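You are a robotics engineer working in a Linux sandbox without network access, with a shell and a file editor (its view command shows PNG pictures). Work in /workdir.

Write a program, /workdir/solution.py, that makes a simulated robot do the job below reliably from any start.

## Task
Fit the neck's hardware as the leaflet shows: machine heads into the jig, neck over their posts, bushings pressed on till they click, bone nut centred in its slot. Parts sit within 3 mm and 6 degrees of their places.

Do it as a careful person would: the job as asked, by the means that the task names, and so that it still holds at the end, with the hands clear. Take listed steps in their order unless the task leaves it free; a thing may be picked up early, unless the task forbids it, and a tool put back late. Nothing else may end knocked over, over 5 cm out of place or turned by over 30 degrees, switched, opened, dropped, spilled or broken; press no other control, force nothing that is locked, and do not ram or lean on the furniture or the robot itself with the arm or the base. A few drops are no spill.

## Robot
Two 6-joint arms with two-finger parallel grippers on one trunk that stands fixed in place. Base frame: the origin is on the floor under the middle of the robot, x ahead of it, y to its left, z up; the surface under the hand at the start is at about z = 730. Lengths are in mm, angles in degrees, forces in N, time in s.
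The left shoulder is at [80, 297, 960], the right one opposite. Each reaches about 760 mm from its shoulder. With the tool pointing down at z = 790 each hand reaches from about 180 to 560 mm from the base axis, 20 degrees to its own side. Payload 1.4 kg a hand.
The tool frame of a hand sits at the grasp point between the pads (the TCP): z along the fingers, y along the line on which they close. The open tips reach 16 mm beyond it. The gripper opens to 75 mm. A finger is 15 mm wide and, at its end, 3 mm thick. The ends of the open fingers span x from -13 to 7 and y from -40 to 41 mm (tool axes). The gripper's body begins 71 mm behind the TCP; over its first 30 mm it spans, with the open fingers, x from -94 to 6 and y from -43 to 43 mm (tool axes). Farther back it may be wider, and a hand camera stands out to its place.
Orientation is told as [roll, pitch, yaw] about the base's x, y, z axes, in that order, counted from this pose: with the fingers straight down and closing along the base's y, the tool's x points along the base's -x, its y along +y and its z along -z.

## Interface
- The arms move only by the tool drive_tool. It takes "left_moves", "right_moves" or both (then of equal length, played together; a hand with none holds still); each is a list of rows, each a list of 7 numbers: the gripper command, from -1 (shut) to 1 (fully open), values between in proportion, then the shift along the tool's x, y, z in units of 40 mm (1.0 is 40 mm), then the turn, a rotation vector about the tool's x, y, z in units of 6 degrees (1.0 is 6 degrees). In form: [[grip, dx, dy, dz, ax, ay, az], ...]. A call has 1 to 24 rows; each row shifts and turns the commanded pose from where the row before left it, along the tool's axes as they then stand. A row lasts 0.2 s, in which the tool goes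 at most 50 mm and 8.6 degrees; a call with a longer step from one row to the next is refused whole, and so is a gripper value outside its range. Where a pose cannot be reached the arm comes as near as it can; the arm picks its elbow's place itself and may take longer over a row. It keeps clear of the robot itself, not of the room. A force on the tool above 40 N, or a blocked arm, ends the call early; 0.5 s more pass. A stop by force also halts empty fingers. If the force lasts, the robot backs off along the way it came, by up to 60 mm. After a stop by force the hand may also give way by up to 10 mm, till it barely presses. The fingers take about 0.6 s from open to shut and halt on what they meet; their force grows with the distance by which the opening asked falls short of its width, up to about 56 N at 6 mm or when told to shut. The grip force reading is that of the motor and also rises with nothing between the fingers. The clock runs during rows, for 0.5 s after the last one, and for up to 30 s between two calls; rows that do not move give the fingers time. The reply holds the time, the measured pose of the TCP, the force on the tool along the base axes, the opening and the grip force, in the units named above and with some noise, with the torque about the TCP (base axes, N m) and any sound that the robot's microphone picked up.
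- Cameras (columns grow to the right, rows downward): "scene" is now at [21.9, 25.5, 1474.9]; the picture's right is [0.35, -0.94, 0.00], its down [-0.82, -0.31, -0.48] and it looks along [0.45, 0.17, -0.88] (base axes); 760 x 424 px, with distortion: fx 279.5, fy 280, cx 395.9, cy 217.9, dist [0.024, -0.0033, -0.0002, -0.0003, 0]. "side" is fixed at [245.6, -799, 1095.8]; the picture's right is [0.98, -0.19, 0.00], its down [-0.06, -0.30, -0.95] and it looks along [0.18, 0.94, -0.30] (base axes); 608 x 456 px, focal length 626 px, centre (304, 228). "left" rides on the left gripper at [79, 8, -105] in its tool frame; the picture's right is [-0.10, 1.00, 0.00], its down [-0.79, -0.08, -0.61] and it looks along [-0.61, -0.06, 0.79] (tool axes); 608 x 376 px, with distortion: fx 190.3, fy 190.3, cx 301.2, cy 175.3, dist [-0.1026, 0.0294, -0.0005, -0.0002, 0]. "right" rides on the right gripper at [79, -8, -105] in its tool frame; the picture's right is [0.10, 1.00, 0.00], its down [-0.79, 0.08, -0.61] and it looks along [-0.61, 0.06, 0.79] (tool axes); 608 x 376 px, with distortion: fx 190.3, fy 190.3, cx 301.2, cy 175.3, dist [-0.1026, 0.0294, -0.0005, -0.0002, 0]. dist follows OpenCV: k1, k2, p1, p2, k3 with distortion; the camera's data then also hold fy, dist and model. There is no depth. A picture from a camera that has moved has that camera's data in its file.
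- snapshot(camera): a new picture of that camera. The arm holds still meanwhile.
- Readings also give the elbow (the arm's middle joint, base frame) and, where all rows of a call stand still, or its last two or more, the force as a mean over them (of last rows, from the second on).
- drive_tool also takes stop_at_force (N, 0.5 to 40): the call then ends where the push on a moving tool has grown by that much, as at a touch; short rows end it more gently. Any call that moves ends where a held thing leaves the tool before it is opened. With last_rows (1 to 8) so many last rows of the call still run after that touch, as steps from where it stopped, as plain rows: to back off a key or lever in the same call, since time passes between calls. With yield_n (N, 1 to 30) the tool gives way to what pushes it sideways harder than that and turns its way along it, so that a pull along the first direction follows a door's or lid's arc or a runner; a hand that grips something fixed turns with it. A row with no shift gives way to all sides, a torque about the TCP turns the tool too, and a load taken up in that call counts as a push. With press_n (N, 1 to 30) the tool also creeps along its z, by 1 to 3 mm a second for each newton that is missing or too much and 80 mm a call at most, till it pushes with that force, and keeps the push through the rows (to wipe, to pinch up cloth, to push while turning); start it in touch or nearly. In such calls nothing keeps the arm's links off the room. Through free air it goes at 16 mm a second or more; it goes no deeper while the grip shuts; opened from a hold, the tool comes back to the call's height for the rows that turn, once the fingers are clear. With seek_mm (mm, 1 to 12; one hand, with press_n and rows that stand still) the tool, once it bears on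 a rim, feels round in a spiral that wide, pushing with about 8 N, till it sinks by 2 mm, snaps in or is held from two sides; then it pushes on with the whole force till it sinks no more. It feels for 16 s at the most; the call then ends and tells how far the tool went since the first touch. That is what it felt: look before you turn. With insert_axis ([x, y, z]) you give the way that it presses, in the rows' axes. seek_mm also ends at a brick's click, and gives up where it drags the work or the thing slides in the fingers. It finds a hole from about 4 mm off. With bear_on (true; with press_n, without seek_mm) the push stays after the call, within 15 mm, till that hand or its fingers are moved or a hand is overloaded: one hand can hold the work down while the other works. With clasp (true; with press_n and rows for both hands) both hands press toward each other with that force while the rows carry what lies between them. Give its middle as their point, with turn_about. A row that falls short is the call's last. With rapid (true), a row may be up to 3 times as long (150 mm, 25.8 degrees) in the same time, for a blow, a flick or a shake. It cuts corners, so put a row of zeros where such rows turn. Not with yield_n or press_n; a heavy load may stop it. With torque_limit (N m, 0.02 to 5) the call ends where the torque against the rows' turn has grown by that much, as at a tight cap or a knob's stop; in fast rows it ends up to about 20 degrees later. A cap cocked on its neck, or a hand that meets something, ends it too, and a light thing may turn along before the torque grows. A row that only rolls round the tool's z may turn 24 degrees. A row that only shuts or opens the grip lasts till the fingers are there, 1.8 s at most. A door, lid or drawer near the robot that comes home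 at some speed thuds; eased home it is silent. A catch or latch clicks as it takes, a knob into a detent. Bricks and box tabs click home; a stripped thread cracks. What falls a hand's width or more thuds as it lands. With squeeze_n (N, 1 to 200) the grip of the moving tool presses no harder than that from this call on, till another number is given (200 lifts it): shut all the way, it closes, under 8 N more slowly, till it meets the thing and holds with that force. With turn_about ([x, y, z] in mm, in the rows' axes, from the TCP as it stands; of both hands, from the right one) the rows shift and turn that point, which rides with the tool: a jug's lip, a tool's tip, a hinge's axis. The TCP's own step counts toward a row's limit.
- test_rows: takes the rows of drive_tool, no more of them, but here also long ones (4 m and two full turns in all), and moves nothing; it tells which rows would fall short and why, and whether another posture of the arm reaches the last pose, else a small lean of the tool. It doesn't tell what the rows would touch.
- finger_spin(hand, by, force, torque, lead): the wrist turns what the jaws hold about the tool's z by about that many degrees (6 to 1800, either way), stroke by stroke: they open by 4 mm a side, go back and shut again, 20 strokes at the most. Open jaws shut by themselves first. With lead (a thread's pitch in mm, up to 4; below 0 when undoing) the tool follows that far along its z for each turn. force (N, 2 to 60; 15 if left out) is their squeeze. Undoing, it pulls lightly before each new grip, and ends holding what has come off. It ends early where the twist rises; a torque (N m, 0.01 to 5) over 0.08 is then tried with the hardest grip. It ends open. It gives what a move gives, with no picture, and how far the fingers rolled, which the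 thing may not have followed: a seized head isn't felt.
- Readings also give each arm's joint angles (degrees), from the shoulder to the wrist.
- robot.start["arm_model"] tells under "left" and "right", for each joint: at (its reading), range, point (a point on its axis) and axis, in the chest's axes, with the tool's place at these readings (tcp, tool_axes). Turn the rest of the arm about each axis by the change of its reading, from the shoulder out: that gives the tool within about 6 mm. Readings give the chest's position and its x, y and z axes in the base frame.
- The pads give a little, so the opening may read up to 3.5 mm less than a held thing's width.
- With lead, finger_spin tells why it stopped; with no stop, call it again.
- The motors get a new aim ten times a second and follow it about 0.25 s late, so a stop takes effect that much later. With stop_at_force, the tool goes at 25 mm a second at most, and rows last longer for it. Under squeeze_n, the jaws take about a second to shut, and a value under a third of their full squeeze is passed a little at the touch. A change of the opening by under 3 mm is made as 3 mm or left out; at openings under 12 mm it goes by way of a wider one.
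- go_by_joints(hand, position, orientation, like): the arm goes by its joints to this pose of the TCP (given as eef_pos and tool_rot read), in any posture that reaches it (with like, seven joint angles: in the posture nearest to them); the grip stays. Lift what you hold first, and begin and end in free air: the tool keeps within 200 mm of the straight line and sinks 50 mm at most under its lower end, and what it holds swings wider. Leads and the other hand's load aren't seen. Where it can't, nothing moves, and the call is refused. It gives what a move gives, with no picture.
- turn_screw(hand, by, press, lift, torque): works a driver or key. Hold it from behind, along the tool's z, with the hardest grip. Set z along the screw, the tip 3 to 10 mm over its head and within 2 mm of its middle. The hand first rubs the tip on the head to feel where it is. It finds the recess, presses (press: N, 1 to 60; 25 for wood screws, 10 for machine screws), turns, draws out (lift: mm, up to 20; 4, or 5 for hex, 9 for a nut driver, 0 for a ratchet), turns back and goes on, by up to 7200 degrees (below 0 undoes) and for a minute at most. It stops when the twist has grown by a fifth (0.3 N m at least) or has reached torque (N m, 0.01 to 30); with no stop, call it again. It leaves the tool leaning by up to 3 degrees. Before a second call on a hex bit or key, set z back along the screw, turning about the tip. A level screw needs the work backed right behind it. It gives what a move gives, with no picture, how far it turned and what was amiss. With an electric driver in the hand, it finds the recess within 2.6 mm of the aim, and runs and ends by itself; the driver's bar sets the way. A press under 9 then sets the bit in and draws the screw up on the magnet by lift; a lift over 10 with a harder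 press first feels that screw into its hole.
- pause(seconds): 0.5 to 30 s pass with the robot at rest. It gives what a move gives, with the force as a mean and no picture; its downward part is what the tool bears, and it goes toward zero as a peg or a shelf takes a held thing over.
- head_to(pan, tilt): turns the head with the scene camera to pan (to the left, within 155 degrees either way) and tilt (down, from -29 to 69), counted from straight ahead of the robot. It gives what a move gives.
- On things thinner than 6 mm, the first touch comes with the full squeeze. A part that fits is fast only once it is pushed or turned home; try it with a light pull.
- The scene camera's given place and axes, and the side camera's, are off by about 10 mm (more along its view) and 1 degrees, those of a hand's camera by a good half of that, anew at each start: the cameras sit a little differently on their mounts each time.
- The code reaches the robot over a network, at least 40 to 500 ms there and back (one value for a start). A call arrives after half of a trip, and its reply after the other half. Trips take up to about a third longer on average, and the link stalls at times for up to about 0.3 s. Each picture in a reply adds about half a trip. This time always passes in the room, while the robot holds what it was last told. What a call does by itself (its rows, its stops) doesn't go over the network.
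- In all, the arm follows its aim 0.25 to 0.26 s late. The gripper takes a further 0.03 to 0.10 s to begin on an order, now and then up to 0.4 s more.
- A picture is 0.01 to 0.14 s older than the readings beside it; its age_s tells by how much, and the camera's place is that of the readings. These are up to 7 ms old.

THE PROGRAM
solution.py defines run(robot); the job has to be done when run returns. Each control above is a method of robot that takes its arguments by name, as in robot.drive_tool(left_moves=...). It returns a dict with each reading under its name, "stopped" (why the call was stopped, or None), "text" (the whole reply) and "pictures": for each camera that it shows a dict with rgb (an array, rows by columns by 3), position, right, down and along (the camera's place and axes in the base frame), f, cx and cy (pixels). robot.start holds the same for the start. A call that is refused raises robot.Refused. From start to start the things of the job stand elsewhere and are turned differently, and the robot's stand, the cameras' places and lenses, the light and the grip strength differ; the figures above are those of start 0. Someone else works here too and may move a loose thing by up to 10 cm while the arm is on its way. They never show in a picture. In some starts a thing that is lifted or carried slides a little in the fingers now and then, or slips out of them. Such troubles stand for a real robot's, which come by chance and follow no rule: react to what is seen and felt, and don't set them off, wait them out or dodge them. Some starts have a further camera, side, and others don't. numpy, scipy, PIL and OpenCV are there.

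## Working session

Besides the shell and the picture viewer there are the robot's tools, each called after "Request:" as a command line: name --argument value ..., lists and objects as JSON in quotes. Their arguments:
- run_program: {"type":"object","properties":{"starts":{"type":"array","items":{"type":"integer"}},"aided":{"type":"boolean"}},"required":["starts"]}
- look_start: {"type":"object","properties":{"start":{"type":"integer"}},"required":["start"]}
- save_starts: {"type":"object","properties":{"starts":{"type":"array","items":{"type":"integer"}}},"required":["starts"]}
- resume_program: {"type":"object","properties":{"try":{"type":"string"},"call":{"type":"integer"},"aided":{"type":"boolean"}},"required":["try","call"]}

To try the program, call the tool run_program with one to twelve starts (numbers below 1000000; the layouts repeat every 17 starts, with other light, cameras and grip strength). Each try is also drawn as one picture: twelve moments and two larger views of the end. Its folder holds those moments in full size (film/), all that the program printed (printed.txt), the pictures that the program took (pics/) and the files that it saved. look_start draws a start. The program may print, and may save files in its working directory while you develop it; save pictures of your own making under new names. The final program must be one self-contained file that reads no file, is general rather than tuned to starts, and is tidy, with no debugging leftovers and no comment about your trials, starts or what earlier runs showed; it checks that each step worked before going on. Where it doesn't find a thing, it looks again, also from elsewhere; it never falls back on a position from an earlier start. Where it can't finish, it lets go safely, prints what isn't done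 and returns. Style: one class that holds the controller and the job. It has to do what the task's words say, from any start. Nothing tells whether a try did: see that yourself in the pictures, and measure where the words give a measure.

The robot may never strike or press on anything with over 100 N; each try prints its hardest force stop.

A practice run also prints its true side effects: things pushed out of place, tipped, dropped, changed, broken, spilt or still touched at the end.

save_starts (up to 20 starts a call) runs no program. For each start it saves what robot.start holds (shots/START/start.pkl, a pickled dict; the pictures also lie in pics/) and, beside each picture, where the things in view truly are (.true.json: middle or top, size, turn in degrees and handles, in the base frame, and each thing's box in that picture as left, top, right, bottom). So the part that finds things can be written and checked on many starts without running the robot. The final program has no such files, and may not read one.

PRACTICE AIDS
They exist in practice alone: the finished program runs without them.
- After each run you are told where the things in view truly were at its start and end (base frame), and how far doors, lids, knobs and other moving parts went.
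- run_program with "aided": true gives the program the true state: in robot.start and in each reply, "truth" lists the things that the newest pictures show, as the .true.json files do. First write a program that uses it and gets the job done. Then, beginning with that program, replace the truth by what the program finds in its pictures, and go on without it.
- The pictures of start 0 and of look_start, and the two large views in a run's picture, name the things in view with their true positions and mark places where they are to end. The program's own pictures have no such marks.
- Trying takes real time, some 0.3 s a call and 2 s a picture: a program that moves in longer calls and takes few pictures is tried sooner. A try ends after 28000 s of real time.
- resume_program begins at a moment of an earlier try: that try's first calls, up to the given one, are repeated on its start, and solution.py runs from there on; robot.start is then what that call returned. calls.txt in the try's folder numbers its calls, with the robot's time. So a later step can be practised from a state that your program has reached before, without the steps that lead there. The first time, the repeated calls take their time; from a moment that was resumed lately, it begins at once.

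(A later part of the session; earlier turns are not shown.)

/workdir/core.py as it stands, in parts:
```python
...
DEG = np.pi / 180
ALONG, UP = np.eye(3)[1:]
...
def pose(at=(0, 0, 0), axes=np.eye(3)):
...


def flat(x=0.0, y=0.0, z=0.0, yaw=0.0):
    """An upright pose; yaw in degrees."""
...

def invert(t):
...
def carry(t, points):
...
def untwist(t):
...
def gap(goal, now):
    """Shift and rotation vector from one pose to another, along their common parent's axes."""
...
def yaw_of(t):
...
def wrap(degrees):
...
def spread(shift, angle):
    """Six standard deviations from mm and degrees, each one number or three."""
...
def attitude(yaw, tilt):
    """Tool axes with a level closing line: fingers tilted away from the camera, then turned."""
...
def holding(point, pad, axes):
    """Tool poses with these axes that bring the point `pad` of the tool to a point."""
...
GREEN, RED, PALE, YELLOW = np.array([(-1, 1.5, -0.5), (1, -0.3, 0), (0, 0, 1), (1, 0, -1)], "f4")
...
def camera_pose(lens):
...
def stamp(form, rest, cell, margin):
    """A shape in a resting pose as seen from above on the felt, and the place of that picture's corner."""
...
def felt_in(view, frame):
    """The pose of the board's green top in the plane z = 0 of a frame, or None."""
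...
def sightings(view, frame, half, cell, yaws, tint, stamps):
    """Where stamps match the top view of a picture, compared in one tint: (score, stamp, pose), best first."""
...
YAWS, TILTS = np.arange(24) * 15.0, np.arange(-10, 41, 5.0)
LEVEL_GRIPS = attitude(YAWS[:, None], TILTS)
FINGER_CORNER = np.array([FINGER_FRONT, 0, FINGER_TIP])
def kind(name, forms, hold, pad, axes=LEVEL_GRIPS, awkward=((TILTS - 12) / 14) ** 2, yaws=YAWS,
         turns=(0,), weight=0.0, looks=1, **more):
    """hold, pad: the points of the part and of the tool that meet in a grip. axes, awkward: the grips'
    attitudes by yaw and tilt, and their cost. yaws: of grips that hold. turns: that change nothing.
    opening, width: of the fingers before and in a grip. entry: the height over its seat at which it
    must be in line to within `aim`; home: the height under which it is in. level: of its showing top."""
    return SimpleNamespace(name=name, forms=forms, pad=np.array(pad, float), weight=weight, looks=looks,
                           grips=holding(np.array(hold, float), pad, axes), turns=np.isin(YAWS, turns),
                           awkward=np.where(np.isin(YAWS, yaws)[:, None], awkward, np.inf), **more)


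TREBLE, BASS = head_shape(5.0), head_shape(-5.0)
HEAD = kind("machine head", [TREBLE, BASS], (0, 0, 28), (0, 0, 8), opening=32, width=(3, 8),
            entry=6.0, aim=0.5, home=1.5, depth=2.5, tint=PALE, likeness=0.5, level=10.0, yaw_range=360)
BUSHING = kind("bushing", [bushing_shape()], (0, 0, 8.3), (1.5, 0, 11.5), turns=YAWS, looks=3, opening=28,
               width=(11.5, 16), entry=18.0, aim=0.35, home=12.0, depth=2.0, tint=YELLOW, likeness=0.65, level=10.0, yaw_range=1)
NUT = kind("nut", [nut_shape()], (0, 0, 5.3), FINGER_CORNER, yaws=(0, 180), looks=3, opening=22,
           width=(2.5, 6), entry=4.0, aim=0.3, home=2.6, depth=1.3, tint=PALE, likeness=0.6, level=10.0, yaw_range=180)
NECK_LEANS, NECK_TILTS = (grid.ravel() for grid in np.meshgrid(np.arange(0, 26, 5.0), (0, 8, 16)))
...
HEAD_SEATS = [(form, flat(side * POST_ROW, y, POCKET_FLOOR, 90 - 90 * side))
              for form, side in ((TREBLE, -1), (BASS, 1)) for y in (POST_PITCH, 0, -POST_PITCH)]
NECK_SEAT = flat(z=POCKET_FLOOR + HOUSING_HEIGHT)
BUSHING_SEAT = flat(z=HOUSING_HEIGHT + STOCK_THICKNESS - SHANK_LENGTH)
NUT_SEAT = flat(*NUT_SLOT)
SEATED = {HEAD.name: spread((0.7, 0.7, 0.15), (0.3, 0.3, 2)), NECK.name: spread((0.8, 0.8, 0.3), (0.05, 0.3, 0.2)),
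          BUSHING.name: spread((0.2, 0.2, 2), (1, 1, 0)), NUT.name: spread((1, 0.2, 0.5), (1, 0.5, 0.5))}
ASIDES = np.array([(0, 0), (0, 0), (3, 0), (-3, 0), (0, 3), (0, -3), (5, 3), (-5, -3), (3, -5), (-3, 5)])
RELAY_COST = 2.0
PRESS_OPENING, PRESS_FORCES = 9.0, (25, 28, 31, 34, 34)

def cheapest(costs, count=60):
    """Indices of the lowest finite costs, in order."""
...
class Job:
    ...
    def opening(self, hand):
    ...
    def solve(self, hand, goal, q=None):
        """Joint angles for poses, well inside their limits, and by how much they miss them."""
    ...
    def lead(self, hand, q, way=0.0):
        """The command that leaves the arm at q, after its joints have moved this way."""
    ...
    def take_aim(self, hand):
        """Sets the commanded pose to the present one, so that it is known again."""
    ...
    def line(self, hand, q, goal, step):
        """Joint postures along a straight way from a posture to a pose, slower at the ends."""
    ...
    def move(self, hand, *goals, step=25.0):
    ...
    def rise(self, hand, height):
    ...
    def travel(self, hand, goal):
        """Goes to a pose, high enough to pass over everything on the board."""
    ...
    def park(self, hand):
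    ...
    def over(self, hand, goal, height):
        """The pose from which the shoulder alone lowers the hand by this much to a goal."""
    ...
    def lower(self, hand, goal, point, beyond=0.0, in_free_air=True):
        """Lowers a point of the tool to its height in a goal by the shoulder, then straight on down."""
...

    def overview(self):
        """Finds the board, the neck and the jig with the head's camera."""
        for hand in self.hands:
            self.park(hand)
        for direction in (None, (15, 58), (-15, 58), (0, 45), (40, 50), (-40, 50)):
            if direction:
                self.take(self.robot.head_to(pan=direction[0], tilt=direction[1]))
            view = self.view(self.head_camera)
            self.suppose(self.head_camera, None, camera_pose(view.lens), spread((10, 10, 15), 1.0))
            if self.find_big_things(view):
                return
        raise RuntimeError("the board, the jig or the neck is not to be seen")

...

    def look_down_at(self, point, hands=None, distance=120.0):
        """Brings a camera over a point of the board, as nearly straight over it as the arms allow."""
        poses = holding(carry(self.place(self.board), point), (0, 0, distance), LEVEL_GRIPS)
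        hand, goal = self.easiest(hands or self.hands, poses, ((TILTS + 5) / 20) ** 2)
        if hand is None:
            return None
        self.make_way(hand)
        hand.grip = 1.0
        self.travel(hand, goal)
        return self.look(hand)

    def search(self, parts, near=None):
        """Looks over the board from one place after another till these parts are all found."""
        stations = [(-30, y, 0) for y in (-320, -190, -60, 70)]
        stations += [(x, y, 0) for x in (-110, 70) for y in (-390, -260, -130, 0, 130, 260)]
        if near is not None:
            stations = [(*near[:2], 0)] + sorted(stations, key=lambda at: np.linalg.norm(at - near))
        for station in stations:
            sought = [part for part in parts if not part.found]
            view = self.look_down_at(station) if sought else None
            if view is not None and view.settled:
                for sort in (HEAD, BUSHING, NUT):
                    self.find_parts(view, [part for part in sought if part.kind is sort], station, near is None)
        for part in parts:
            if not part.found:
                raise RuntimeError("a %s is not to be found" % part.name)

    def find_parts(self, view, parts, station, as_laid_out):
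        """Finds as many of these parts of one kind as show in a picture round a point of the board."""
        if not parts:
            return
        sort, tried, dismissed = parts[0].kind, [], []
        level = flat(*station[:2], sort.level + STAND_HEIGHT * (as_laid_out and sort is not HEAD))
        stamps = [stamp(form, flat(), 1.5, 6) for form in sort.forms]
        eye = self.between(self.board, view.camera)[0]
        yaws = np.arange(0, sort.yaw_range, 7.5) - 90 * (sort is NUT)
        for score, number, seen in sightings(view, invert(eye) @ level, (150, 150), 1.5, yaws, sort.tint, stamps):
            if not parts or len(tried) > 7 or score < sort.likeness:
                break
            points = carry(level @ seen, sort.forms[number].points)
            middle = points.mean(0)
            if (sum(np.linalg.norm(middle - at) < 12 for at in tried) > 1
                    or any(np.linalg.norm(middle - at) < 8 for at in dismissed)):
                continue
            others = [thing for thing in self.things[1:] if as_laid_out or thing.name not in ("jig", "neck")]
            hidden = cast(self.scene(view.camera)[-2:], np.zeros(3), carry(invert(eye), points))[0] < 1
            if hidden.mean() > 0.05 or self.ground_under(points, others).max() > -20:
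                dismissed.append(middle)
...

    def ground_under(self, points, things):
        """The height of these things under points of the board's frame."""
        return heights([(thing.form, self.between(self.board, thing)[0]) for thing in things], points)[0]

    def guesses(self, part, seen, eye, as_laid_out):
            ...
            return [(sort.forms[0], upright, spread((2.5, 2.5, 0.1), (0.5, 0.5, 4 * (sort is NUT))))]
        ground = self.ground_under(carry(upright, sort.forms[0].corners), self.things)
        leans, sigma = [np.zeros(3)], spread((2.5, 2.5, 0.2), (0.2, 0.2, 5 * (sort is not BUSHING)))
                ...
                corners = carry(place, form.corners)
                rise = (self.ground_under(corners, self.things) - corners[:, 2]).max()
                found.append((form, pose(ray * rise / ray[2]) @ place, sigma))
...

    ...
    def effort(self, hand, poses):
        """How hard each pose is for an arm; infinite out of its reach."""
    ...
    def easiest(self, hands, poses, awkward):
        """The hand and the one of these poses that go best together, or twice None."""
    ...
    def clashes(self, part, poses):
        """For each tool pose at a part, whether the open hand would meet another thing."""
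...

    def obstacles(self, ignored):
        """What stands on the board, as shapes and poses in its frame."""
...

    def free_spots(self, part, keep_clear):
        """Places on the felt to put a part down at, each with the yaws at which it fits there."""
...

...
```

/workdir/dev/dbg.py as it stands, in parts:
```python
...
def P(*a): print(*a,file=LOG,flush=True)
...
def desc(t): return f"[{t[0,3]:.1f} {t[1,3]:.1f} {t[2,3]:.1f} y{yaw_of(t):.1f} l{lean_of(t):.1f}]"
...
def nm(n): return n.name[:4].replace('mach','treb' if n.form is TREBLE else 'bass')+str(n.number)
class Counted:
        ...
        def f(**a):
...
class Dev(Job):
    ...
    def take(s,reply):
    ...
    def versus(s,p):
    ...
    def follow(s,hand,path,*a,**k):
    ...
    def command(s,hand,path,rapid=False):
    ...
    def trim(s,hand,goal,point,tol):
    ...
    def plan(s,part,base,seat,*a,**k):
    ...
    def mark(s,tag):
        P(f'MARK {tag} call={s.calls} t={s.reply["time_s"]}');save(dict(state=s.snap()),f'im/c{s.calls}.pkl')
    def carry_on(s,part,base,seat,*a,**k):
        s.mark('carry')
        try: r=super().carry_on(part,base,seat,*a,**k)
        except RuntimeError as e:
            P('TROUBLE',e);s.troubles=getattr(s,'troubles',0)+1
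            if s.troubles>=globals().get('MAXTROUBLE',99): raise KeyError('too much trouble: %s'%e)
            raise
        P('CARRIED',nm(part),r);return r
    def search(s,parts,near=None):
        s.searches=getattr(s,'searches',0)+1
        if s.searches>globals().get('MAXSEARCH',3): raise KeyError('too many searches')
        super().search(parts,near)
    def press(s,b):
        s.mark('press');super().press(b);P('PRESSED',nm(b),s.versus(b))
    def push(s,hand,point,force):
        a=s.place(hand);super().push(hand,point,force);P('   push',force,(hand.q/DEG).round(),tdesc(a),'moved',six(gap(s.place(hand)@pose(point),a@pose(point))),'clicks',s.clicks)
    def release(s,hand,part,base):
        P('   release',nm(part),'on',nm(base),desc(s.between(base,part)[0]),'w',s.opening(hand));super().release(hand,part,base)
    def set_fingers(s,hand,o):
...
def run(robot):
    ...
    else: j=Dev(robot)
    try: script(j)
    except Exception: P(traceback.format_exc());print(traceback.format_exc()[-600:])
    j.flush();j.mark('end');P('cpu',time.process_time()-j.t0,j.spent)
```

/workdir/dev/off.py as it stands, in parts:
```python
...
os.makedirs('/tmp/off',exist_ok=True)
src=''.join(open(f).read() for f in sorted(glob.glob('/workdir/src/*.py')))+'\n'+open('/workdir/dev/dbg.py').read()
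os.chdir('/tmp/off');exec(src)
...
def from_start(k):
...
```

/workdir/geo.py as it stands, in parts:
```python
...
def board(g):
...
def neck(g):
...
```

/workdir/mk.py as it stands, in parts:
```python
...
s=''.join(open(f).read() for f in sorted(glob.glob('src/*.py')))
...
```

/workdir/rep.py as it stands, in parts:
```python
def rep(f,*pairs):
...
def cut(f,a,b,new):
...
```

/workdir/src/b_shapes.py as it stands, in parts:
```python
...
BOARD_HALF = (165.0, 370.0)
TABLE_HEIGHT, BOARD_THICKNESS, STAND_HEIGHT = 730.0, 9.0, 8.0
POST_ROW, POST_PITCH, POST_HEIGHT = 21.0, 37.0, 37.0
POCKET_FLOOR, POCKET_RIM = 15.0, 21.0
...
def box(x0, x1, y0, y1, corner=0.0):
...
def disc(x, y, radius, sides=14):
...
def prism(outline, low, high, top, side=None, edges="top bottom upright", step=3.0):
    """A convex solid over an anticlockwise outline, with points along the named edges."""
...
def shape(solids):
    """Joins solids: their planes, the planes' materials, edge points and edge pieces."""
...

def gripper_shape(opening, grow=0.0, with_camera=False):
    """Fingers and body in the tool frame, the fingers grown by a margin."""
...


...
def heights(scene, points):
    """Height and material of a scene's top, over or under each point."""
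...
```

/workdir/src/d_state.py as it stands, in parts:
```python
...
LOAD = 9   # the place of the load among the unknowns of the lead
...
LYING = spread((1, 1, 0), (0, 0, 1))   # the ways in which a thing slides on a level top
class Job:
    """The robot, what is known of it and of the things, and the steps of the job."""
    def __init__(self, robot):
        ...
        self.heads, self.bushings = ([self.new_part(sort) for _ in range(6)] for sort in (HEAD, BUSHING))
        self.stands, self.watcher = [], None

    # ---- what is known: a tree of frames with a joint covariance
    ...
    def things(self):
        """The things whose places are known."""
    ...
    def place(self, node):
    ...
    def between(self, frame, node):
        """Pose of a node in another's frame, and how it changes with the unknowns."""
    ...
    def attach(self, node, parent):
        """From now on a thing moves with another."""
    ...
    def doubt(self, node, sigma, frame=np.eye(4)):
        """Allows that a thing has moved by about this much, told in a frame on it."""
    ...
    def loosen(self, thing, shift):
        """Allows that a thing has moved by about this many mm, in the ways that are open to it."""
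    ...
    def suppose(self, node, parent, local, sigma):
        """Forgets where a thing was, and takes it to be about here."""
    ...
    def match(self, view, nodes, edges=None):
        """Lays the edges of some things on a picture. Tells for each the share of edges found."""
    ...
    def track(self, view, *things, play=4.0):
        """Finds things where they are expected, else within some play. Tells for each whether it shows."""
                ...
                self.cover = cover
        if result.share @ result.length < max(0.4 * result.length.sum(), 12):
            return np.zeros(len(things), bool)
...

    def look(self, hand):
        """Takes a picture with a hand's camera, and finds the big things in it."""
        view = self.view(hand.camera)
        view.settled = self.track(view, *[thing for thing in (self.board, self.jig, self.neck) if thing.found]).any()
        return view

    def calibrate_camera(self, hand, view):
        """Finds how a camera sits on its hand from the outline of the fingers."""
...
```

```bash
cd /workdir && cat > src/h_job.py <<'E'
    # ---- carrying parts

    def other(self, hand):
        return self.hands[hand is self.hands[0]]

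    def make_way(self, hand):
        if self.other(hand) is not self.watcher:
            self.park(self.other(hand))

    def see(self, hand, part, base=None):
        """Looks for a part with a hand's camera, and with the other's if that one watches."""
        view = self.look(hand)
        if self.watcher:
            self.look(self.watcher)
        if base is not None and base.name == HEAD.name:
            self.track(view, base, play=0.5)
        return part is self.neck or self.track(view, part)[0] or self.track(view, part, play=9.0)[0]

    def expect(self, hand, part):
        if not self.see(hand, part):
            part.found = False
            raise RuntimeError("a %s is not where it was" % part.name)

    def holds(self, hand, part):
        return part.kind.width[0] < self.opening(hand) < part.kind.width[1]

    def watch_held(self, hand, part, shift, base=None):
        self.loosen(part, shift)
        if not (self.holds(hand, part) and self.see(hand, part, base)):
            raise RuntimeError("a %s is not in the fingers as it should be" % part.name)

    def reach_for(self, hand, thing, grip, pad, opening, depth):
        """Brings the open fingers round a thing, looking again on the way."""
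        self.make_way(hand)
        hand.grip = opening / 37.5 - 1
        self.travel(hand, flat(z=55) @ self.place(thing) @ grip)
        self.expect(hand, thing)
        for _ in range(4):
            self.move(hand, self.over(hand, self.place(thing) @ grip, 18), step=12.0)
            self.expect(hand, thing)
            goal = self.place(thing) @ grip
            if self.solve(hand, goal)[1] > 1:
                break
            self.trim(hand, goal, pad, 0.7)
            for _ in range(2):
                self.lower(hand, goal, pad)
                if gap(goal, self.place(hand))[2] > -depth:
                    break
            if abs(gap(goal, self.place(hand))[2]) < depth:
                return
        raise RuntimeError("the fingers do not get round a %s" % thing.name)

    def pick(self, hand, part, grip):
        sort = part.kind
        self.reach_for(hand, part, grip, sort.pad, sort.opening, sort.depth)
        self.attach(part, hand)
        part.seat = None
        self.loosen(part, 0.6)
        hand.lead[LOAD] += sort.weight
        hand.lead_cover[LOAD, LOAD] += (0.1 * sort.weight) ** 2
        self.set_fingers(hand, 0)
        if self.holds(hand, part):
            self.rise(hand, 20)
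        self.watch_held(hand, part, 0.2)

    def release(self, hand, part, base):
        self.attach(part, base)
        hand.lead[LOAD] -= part.kind.weight
        self.set_fingers(hand, part.kind.opening)
        self.rise(hand, 25)

    def lay(self, hand, part, spot):
        """Puts a held part down at a place on the board."""
        def goal(height):
            return self.place(self.board) @ flat(z=height) @ spot @ invert(part.local)

        self.travel(hand, goal(25))
        self.loosen(part, 0.3)
        self.see(hand, part)
        self.move(hand, self.over(hand, goal(0), 8), step=8.0)
        self.lower(hand, goal(-1), part.local[:3, 3], 3.0, False)
        self.release(hand, part, self.board)
        self.suppose(part, self.board, flat(*part.local[:2, 3]) @ spot @ flat(*-spot[:2, 3] @ spot[:2, :2]),
                     spread((1.5, 1.5, 0.2), (0.2, 0.2, 3)))

    def put(self, hand, part, base, seat):
        """Lowers a held part into a seat, trying a little aside where it does not go in, and lets go."""
        sort = part.kind

        def goal(height, aside=(0, 0)):
            return self.place(base) @ flat(*aside, height) @ seat @ invert(part.local)

        self.travel(hand, goal(sort.entry + 25))
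        self.watch_held(hand, part, 0.3, base)
        for aside in ASIDES * sort.aim:
            if self.solve(hand, goal(sort.entry))[1] > 1:
                break
            self.move(hand, self.over(hand, goal(sort.entry, aside), 7), step=6.0)
            for _ in range(3):
                self.watch_held(hand, part, 0.1, base)
                if self.trim(hand, goal(sort.entry, aside), part.local[:3, 3], sort.aim) < sort.recheck:
                    break
            self.lower(hand, goal(sort.entry - 3, aside), part.local[:3, 3], sort.entry + 1, False)
            self.loosen(self.jig, 0.3)
            if (invert(seat) @ self.between(base, part)[0])[2, 3] < sort.home and self.holds(hand, part):
                return self.release(hand, part, base)
            self.rise(hand, 15)
            self.loosen(part, 0.5)
        raise RuntimeError("a %s does not go into its place" % part.name)

    def sits(self, part, seat):
        off = np.abs(untwist(invert(seat) @ part.local))
        return (off < spread(2.2, 1.0 if part is self.neck else 5.0)).all()

    def carry_on(self, part, base, seat, keep_clear=None):
        """One carry of a part toward a seat. Tells whether the part sits there now."""
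        hand, grip, frame, local = self.plan(part, base, seat, keep_clear)
        if part is self.neck:
            self.watcher = self.other(hand)
        self.pick(hand, part, grip)
        if frame is self.board:
            self.lay(hand, part, local)
            return False
        self.put(hand, part, frame, local)
        if part.kind is not BUSHING:
            self.doubt(part, spread(0.7, 0.2 if part is self.neck else 1.5))
            self.expect(hand, part)
            if not self.sits(part, local):
                return False
        part.seat = local
        self.suppose(part, frame, local, SEATED[part.name])
        return True

    # ---- mishaps

    def set_down(self, hand, part):
        """Gets rid of a held part: the neck goes back where it lay, another onto the free felt."""
        spots = np.array([self.neck_rest] if part is self.neck else
                         [spot @ flat(yaw=yaw) for spot, fits in self.free_spots(part, []) for yaw in YAWS[fits]])
        goals = self.place(self.board) @ spots @ invert(part.local)
        ways = np.linalg.norm(gap(goals, self.place(hand)) / spread(300, 120), axis=1)
        index = next((i for i, in cheapest(self.effort(hand, goals) + ways)
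                      if not self.clashes(part, goals[i:i + 1])[0]), None)
        if index is not None:
            return self.lay(hand, part, spots[index])
        spot = pose(spots[ways.argmin(), :3, 3], self.between(self.board, part)[0][:3, :3])
        self.lay(hand, part, flat(z=spot[2, 3] - carry(spot, part.form.corners)[:, 2].min()) @ spot)
        part.found = False

    def empty_hands(self):
        self.watcher = None
        for part in self.parts:
            hand = part.parent
            if hand.errors is not None and self.opening(hand) > part.kind.width[0]:
                self.set_down(hand, part)
            elif hand.errors is not None:
                part.found = False
                self.release(hand, part, self.board)

    def persist(self, step):
        """Repeats a step till it tells that it is done. Clears up after mishaps and finds what they lost."""
        trouble = "it does not stay in its place"
        for _ in range(TRIES):
            try:
                self.empty_hands()
                self.find_lost()
                if step():
                    return
            except RuntimeError as error:
                trouble = error
        raise RuntimeError(trouble)

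    # ---- the job

    def survey(self):
        for hand in self.hands:
            self.calibrate_camera(hand, self.view(hand.camera, self.robot.start["pictures"][hand.name]))
        for hand in self.hands:
            self.take_aim(hand)
        self.persist(lambda: True)

    def draw_jig_near(self):
        """Pulls the jig by a pocket as far as its far pockets need to come into reach."""
        far = carry(self.place(self.jig), [(POST_ROW, y, 0) for y in (-POST_PITCH, 0, POST_PITCH)])
        lack = np.min([np.linalg.norm((far - hand.pivots[0])[:, :2], axis=1) for hand in self.hands], 0).max() - EASY_REACH
        way = min(lack, MOST_PULL + (self.jig.local - self.jig_rest)[0, 3])
        if way < 12:
            return True
        swept = [(self.jig.form, self.jig.local @ flat(x=-share * way)) for share in (0.5, 1.0, 1.2)]
        for head in self.heads:
            if heights(swept, carry(self.between(self.board, head)[0], head.form.corners))[0].max() > 0:
                return self.carry_on(head, self.jig, next(seat for form, seat in HEAD_SEATS if form is head.form), swept)
        hand, goal = self.easiest(self.hands, self.place(self.jig) @ JIG_GRIPS, 0.0)
        if hand is None:
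            raise RuntimeError("the jig is out of reach")
        self.reach_for(hand, self.jig, invert(self.place(self.jig)) @ goal, FINGER_CORNER, POST_PITCH, 2.0)
        self.set_fingers(hand, 0)
        start, pull = self.place(hand), 0.0
        try:
            while self.opening(hand) > 20 and pull < way + 50 and gap(start, self.place(hand))[0] < way - 4:
                pull += way - gap(start, self.place(hand))[0]
                self.follow(hand, self.line(hand, hand.q, flat(-pull, 0, -2) @ start, 6.0), False)
        finally:
            moved = gap(self.place(hand), start)
            self.jig.local = flat(*moved[:2]) @ self.jig.local @ flat(yaw=moved[0] / 530 / DEG)
            self.doubt(self.jig, LYING * [3, 3, 0, 0, 0, 1.5])
            self.command(hand, [self.lead(hand, hand.q)] * 2)
            self.set_fingers(hand, POST_PITCH)
            self.rise(hand, 40)
        self.look(hand)
        return False

    def fit_head(self):
        """One step toward filling the jig's pockets. Tells whether all heads are seen to sit in them."""
        loose = [head for head in self.heads if head.seat is None]
        if loose:
            form, seat = next((form, seat) for form, seat in HEAD_SEATS
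                              if not any(head.seat is not None and np.allclose(head.seat, seat) for head in self.heads))
            fitting = [head for head in loose if head.form is form]
            if not fitting:
                for head in loose:
                    head.found = False
                raise RuntimeError("the machine heads are not three of each hand")
            return self.carry_on(min(fitting, key=lambda head: (
                abs(self.between(self.jig, head)[0][0, 3]) > 50, abs(wrap(yaw_of(head.local) - yaw_of(seat))))), self.jig, seat)

    def fit_heads(self):
        while any(head.seat is None for head in self.heads):
            self.persist(self.fit_head)

    def fit_neck(self):
        """Checks the heads from above with the right hand, which stays to watch the neck go over their posts."""
        view = self.look_down_at(carry(self.between(self.board, self.jig)[0], (-20, -30, 40)), self.hands[1:], 130.0)
        if view is not None and abs(self.between(self.jig, self.neck)[0][0, 3]) > 80:
            for head in self.heads:
                head.found = self.track(view, head)[0]
                if not (head.found and self.sits(head, head.seat)):
                    head.seat = None
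        if any(head.seat is None for head in self.heads):
            self.fit_heads()
            return False
        return self.carry_on(self.neck, self.jig, NECK_SEAT)

    def press(self, bushing):
        """Presses a bushing's flange with the corners of both fingers, one on each side of the post."""
        def goal(axes):
            return holding(carry(self.place(bushing), (0, 0, 10)), FINGER_CORNER, axes)

        hand, first = self.easiest(self.hands, goal(LEVEL_GRIPS), np.where(TILTS > 5, (TILTS - 12) / 12, np.inf) ** 2)
        if hand is None:
            raise RuntimeError("a bushing is out of reach")
        axes, clicks = first[:3, :3], self.clicks
        self.make_way(hand)
        hand.grip = PRESS_OPENING / 37.5 - 1
        self.travel(hand, flat(z=35) @ first)
        self.look(hand)
        for force in PRESS_FORCES:
            self.move(hand, self.over(hand, goal(axes), 16), step=12.0)
            self.look(hand)
            self.trim(hand, goal(axes), FINGER_CORNER, 0.6)
            self.lower(hand, goal(axes), FINGER_CORNER, 3.0, False)
            if gap(self.place(hand), goal(axes))[2] < 7.5:
                self.push(hand, FINGER_CORNER, force)
            self.rise(hand, 22)
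            self.loosen(self.jig, 0.5)
            bushing.clicked = self.clicks > clicks
            if bushing.clicked:
                return True
        raise RuntimeError("a bushing does not click")

    def fit_bushing(self, head):
        """One step toward a pressed bushing on a head's post. Tells whether it has clicked."""
        bushing = next((part for part in self.bushings if part.parent is head and part.seat is not None), None)
        if bushing is None:
            bushing = min((part for part in self.bushings if part.seat is None),
                          key=lambda part: np.linalg.norm(self.between(head, part)[0][:3, 3]))
            if not self.carry_on(bushing, head, BUSHING_SEAT):
                return False
        return bushing.clicked or self.press(bushing)

    def work(self):
        if self.jig_rest is None:
            self.survey()
        if all(head.seat is None for head in self.heads):
            self.persist(self.draw_jig_near)
        self.fit_heads()
        if self.neck.seat is None:
            self.persist(self.fit_neck)
            for head in self.heads:
                self.doubt(head, SEATED[HEAD.name])
        for head in sorted(self.heads, key=lambda head: -head.local[0, 3]):
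            self.persist(lambda: self.fit_bushing(head))
        if self.nut.seat is None:
            self.persist(lambda: self.carry_on(self.nut, self.neck, NUT_SEAT))

    def finish(self):
        """Lets go of everything, takes the hands away, and prints what is not done."""
        for step in (self.empty_hands, self.empty_hands, *(lambda hand=hand: self.park(hand) for hand in self.hands)):
            try:
                step()
            except RuntimeError as trouble:
                print("While clearing away:", trouble)
        for part in self.parts:
            if part.seat is None or part.kind is BUSHING and not part.clicked:
                print("Not done: a %s is not fitted." % part.name)


def run(robot):
    job = Job(robot)
    try:
        job.work()
    except RuntimeError as trouble:
        print("Giving up:", trouble)
    job.finish()
E
cat > t.py <<'E'
from rep import *
rep('h_job.py',('''        self.suppose(part, self.board, flat(*part.local[:2, 3]) @ spot @ flat(*-spot[:2, 3] @ spot[:2, :2]),
                     spread((1.5, 1.5, 0.2), (0.2, 0.2, 3)))
''','''        self.suppose(part, self.board, flat(*(part.local - spot)[:2, 3]) @ spot, spread(0.2, 0.1))
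        self.loosen(part, 1.5)
'''),('return part is self.neck or self.track','return part in (self.neck, self.jig) or self.track'),('return part in (self.neck, self.jig) or self.track(view, part)[0] or','big = part is self.neck or part is self.jig\n        return big or self.track(view, part)[0] or'))
rep('c_kinds.py',('weight=0.0, looks=1,','weight=0.0, recheck=1.5,'),('looks=looks,','recheck=recheck,'),(' looks=3,',''),('(0, 0, 8), opening=32,','(0, 0, 8), recheck=4.0, opening=32,'),
('RELAY_COST = 2.0\n','''JIG_GRIPS = holding(np.array([-25, POST_PITCH, POCKET_FLOOR + 1]), FINGER_CORNER, attitude(0, np.arange(20, 41, 5.0)))
EASY_REACH, MOST_PULL = 575.0, 41.0
RELAY_COST, TRIES = 2.0, 10
'''),('aim=0.35','aim=0.4'),('aim=0.3,','aim=0.35,'))
rep('d_state.py',('''        self.stands, self.watcher = [], None
''','''        self.parts = self.heads + [self.neck] + self.bushings + [self.nut]
        self.stands, self.watcher, self.neck_rest, self.jig_rest = [], None, None, None
'''),('''        view.settled = self.track(view, *[thing for thing in (self.board, self.jig, self.neck) if thing.found]).any()
        return view
''','''        big = [thing for thing in (self.board, self.jig, self.neck) if thing.found]
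        shown = self.track(view, *big)
        for thing, shows, length in zip(big[1:], shown[1:], view.lengths[1:]):
            if length > 250 and not shows:
                thing.found = False
                raise RuntimeError("the %s is not where it was" % thing.name)
        return view
'''),('''        if result.share @ result.length < max''','''        view.lengths = result.length
        if result.share @ result.length < max'''))
cut('f_find.py','    def overview','    def look_down_at','''    def find_lost(self):
        """Finds every thing whose place is not known: at first all of them, later what has moved."""
        if not (self.neck.found and self.jig.found):
            self.overview()
        small = [part for part in self.parts if part is not self.neck]
        if self.jig_rest is None:
            self.search(small)
            self.neck_rest, self.jig_rest = self.neck.local, self.jig.local
            self.stands = [(stand_shape(part.name), part.local) for part in self.parts if part.kind is not HEAD]
        for part in small:
            if not part.found:
                self.search([part], self.between(self.board, part)[0][:3, 3])

    def overview(self):
        """Finds the board, the neck and the jig with the head's camera."""
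        for hand in self.hands:
            self.park(hand)
        sought = [thing for thing in (self.board, self.neck, self.jig) if not thing.found]
        for direction in (None, (15, 58), (-15, 58), (0, 45), (40, 50), (-40, 50)):
            if direction:
                self.take(self.robot.head_to(pan=direction[0], tilt=direction[1]))
            view = self.view(self.head_camera)
            self.suppose(self.head_camera, None, camera_pose(view.lens), spread((10, 10, 15), 1.0))
            if self.find_big_things(view):
                return
            for thing in sought:
                thing.found = False
        raise RuntimeError("the board, the jig or the neck is not to be seen")

    def find_big_things(self, view):
        first = not self.board.found
        if first:
            level = flat(450, 0, TABLE_HEIGHT + BOARD_THICKNESS)
            felt = felt_in(view, invert(self.place(view.camera)) @ level)
            if felt is None:
                return False
            self.suppose(self.board, None, level @ felt, spread((5, 5, 3), (0.05, 0.05, 0.5)))
            self.board.found = True
        else:
            self.track(view, self.board)
        for thing, height, top in ((self.neck, NECK_BLOCKS, 19), (self.jig, 0, 12)):
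            if thing.found:
                continue
            frame = self.between(view.camera, self.board)[0] @ flat(z=height + top)
            yaws = np.add.outer((0, 180), np.arange(-30, 31, 1.5)).ravel()
            taken = [self.between(self.board, other)[0] for other in (self.neck, self.jig) if other.found]
            places = [place for _, _, place in
                      sightings(view, frame, (340, 500), 4.0, yaws, RED, [stamp(thing.form, flat(), 4.0, 12)])
                      if not first or all(abs(carry(invert(other) @ place, (0, 250, 0))[0]) > 50 for other in taken)]
            if not places:
                return False
            fallen = thing is self.neck and not first
            self.suppose(thing, self.board, flat(z=height) @ places[0], np.zeros(6))
            self.doubt(thing, spread((4, 6, 8 if fallen else 0.3), (2, 3, 1) if fallen else (0.03, 0.03, 1)), flat(y=250))
            thing.found = True
        self.track(view, self.neck, self.jig)
        if first:
            for thing in (self.neck, self.jig):
                self.attach(thing, None)
            self.doubt(self.board, LYING * [10, 10, 0, 0, 0, 1.5])
            for thing in (self.neck, self.jig):
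                self.attach(thing, self.board)
            self.track(view, self.board)
        return (self.match(view, [self.board, self.jig, self.neck]).share > (0.75, 0.65, 0.55)).all()

''')
rep('f_find.py',('if view is not None and view.settled:','if view is not None:'),
('''        return heights([(thing.form, self.between(self.board, thing)[0]) for thing in things], points)[0]''','''        return heights([(thing.form, self.between(self.board, thing)[0]) for thing in things], points)[0]'''),
('self.ground_under(points, others).max() > -20','heights(self.on_board(others), points)[0].max() > -20'),
('''    def ground_under(self, points, things):
        """The height of these things under points of the board's frame."""
        return heights([(thing.form, self.between(self.board, thing)[0]) for thing in things], points)[0]
''','''    def on_board(self, things):
        """Things as shapes with their poses in the board's frame."""
        return [(thing.form, self.between(self.board, thing)[0]) for thing in things]

    def obstacles(self, ignored):
        return self.stands + self.on_board(thing for thing in self.things if thing is not ignored)
'''),('self.ground_under(carry(upright, sort.forms[0].corners), self.things)','heights(self.obstacles(part), carry(upright, sort.forms[0].corners))[0]'),
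('self.ground_under(corners, self.things)','heights(self.obstacles(part), corners)[0]'))
cut('g_plan.py','    def obstacles','    def free_spots','')
rep('b_shapes.py',('TABLE_HEIGHT, BOARD_THICKNESS, STAND_HEIGHT = 730.0, 9.0, 8.0','TABLE_HEIGHT, BOARD_THICKNESS, STAND_HEIGHT, NECK_BLOCKS = 730.0, 9.0, 8.0, 14.0'),
('def gripper_shape','''def stand_shape(name):
    """What a part is laid out on, in that part's frame."""
    outlines = {"bushing": [disc(0, 0, 4.5)], "nut": [box(-13, 13, -8, 8)],
                "neck": [box(-30, 30, -30, 30), box(-30, 30, 495, 555)]}[name]
    return shape([prism(outline, -NECK_BLOCKS, 0, "cork") for outline in outlines])


def gripper_shape'''))
rep('dev/dbg.py',("""    def carry_on(s,part,base,seat,*a,**k):
        s.mark('carry')
        try: r=super().carry_on(part,base,seat,*a,**k)
        except RuntimeError as e:
            P('TROUBLE',e);s.troubles=getattr(s,'troubles',0)+1
            if s.troubles>=globals().get('MAXTROUBLE',99): raise KeyError('too much trouble: %s'%e)
            raise
        P('CARRIED',nm(part),r);return r
""","""    def carry_on(s,part,base,seat,*a,**k):
        s.mark('carry');r=super().carry_on(part,base,seat,*a,**k);P('CARRIED',nm(part),r);return r
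    def logged(s,f):
        try: return f()
        except RuntimeError as e:
            P('TROUBLE',e,'call',s.calls,'view',s.n-1);s.mark('trouble');s.troubles=getattr(s,'troubles',0)+1
            if s.troubles>=globals().get('MAXTROUBLE',99): raise KeyError('too much trouble: %s'%e)
            raise
    def persist(s,step): super().persist(lambda:s.logged(step))
    def find_lost(s): s.logged(super().find_lost)
    def empty_hands(s): s.logged(super().empty_hands)
    def draw_jig_near(s):
        s.mark('draw');r=super().draw_jig_near();P('DRAWN',r,desc(s.jig.local),s.versus(s.jig));return r
    def set_down(s,hand,part): P('SETDOWN',nm(part));super().set_down(hand,part)
    def survey(s):
        super().survey()
        for p in s.things[1:]: P('FOUND',nm(p),desc(p.local),s.versus(p))
"""),("s.mark('press');super().press(b);P('PRESSED',nm(b),s.versus(b))","s.mark('press');r=super().press(b);P('PRESSED',nm(b),s.versus(b));return r"),
("""        super().search(parts,near)
""","""        P('SEARCH',near);super().search(parts,near)
"""),
("""    try: script(j)
    except Exception: P(traceback.format_exc());print(traceback.format_exc()[-600:])
""","""    try: script(j)
    except (KeyError,RuntimeError) as e: P('GAVE UP',traceback.format_exc()[-900:]);print('gave up',e)
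    except Exception: P('CRASH',traceback.format_exc());print(traceback.format_exc()[-300:])
"""))
E
python t.py; cat > dev/y2.py <<'E'
MAXSEARCH=5
MAXTROUBLE=5
def script(j):
    j.work();j.finish();P('FINISHED')
E
python mk.py dev/y2.py; python -m pyflakes core.py 2>&1 | head; cat > t.py <<'E'
exec(open('/workdir/dev/off.py').read())
for k in (0,3,8,16):
    j=from_start(k);v=j.view(j.head_camera,j.robot.start['pictures']['scene']);j.suppose(j.head_camera, None, camera_pose(v.lens), spread((10, 10, 15), 1.0))
    print(k,j.find_big_things(v),desc(j.jig.local),desc(j.neck.local),[j.effort(h,j.place(j.jig)@JIG_GRIPS).round(1) for h in j.hands])
    j.jig.found=j.neck.found=False
    print(k,j.find_big_things(v),desc(j.jig.local),desc(j.neck.local))
E
python t.py
```

```text
python3.13: No module named pyflakes
0 True [95.2 -242.8 0.0 y0.1 l0.0] [-118.3 -243.1 14.0 y-0.1 l0.0] [array([2.1, 0.9, 0.8, 0.9, 1. ]), array([0.4, 0.4, 0.4, 0.5, 0.5])]
0 True [96.2 -242.7 0.0 y0.1 l0.0] [-116.7 -243.4 13.3 y0.0 l0.2]
3 False [-211.4 404.1 -0.0 y-178.3 l0.0] [-124.2 -242.9 14.0 y-1.3 l0.0] [array([inf, inf, inf, inf, inf]), array([inf, inf, inf, inf, inf])]
3 False [-101.4 251.7 0.0 y178.5 l0.0] [-123.0 -242.5 14.0 y0.0 l0.0]
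8 False [0.0 0.0 0.0 y0.0 l0.0] [0.0 0.0 0.0 y0.0 l0.0] [array([inf, inf, inf, inf, inf]), array([inf, inf, inf, inf, inf])]
8 False [0.0 0.0 0.0 y0.0 l0.0] [0.0 0.0 0.0 y0.0 l0.0]
16 True [95.5 -242.8 0.0 y0.1 l0.0] [-120.5 -242.5 14.0 y-0.1 l0.0] [array([inf, inf, inf, inf, inf]), array([2.4, 0.5, 0.3, 0.3, 0.3])]
16 True [95.3 -242.7 0.0 y0.0 l0.0] [-121.0 -242.0 15.5 y-0.3 l1.3]
```

```bash
cd /workdir && cat > dev/shares.py <<'E'
import re,sys,numpy as np
S={}
for f in sys.argv[1:]:
    last={}
    def fl():
        for k,v in last.items():
            for n,s,l in v: S.setdefault(n,[]).append((s,l,f.split('/')[1],vw))
        last.clear()
    vw=0;on=False
    for l in open(f):
        if l.startswith('VIEW'): fl();vw=l.split()[1]
        if l.startswith(('MARK carry','MARK draw')): on=True
        if l.startswith('SEARCH'): on=False
        m=re.match(r'\s+match (.*?) \[(.*?)\] \[(.*?)\]',l)
        if m and on:
            v=list(zip([x[:4] for x in m[1].split()],map(float,m[2].split()),map(float,m[3].split())))
            if m[1] not in last or sum(x[1] for x in v)>sum(x[1] for x in last[m[1]]): last[m[1]]=v
    fl()
for n,v in S.items():
    v=[x for x in v if x[1]>(200 if n in('boar','jig6','neck') else 25)];a=np.array([x[0] for x in v])
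    if len(a): print(n,len(a),np.percentile(a,[0,2,10,50]).round(2),sorted(v)[:4])
E
python dev/shares.py runs/02[1-4]*/log.txt
```

```text
boar 165 [0.71 0.77 0.89 0.99] [(0.71, 345.0, '021_start9', '33'), (0.77, 276.0, '021_start9', '38'), (0.77, 338.0, '021_start9', '34'), (0.77, 343.0, '021_start9', '37')]
jig6 227 [0.47 0.51 0.8  0.89] [(0.47, 487.0, '021_start5', '55'), (0.48, 596.0, '021_start5', '53'), (0.49, 585.0, '021_start5', '52'), (0.49, 610.0, '021_start5', '58')]
neck 181 [0.34 0.62 0.65 0.81] [(0.34, 314.0, '021_start5', '47'), (0.58, 280.0, '022_start9', '51'), (0.58, 420.0, '021_start9', '20'), (0.61, 292.0, '022_start9', '49')]
treb 56 [0.53 0.7  0.85 0.96] [(0.53, 89.0, '021_start9', '35'), (0.69, 106.0, '021_start5', '10'), (0.77, 133.0, '021_start9', '11'), (0.78, 128.0, '021_start5', '16')]
bass 42 [0.4  0.43 0.65 0.86] [(0.4, 85.0, '021_start9', '34'), (0.44, 81.0, '021_start9', '38'), (0.6, 82.0, '021_start9', '32'), (0.64, 91.0, '021_start9', '36')]
bush 86 [0.44 0.48 0.57 0.69] [(0.44, 35.0, '022_start9', '64'), (0.45, 41.0, '023_start9', '77'), (0.49, 41.0, '023_start9', '76'), (0.5, 41.0, '023_start9', '78')]
nut8 22 [0.81 0.81 0.81 0.83] [(0.81, 52.0, '024_start9', '123'), (0.81, 52.0, '024_start9', '124'), (0.81, 52.0, '024_start9', '125'), (0.81, 52.0, '024_start9', '126')]
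```

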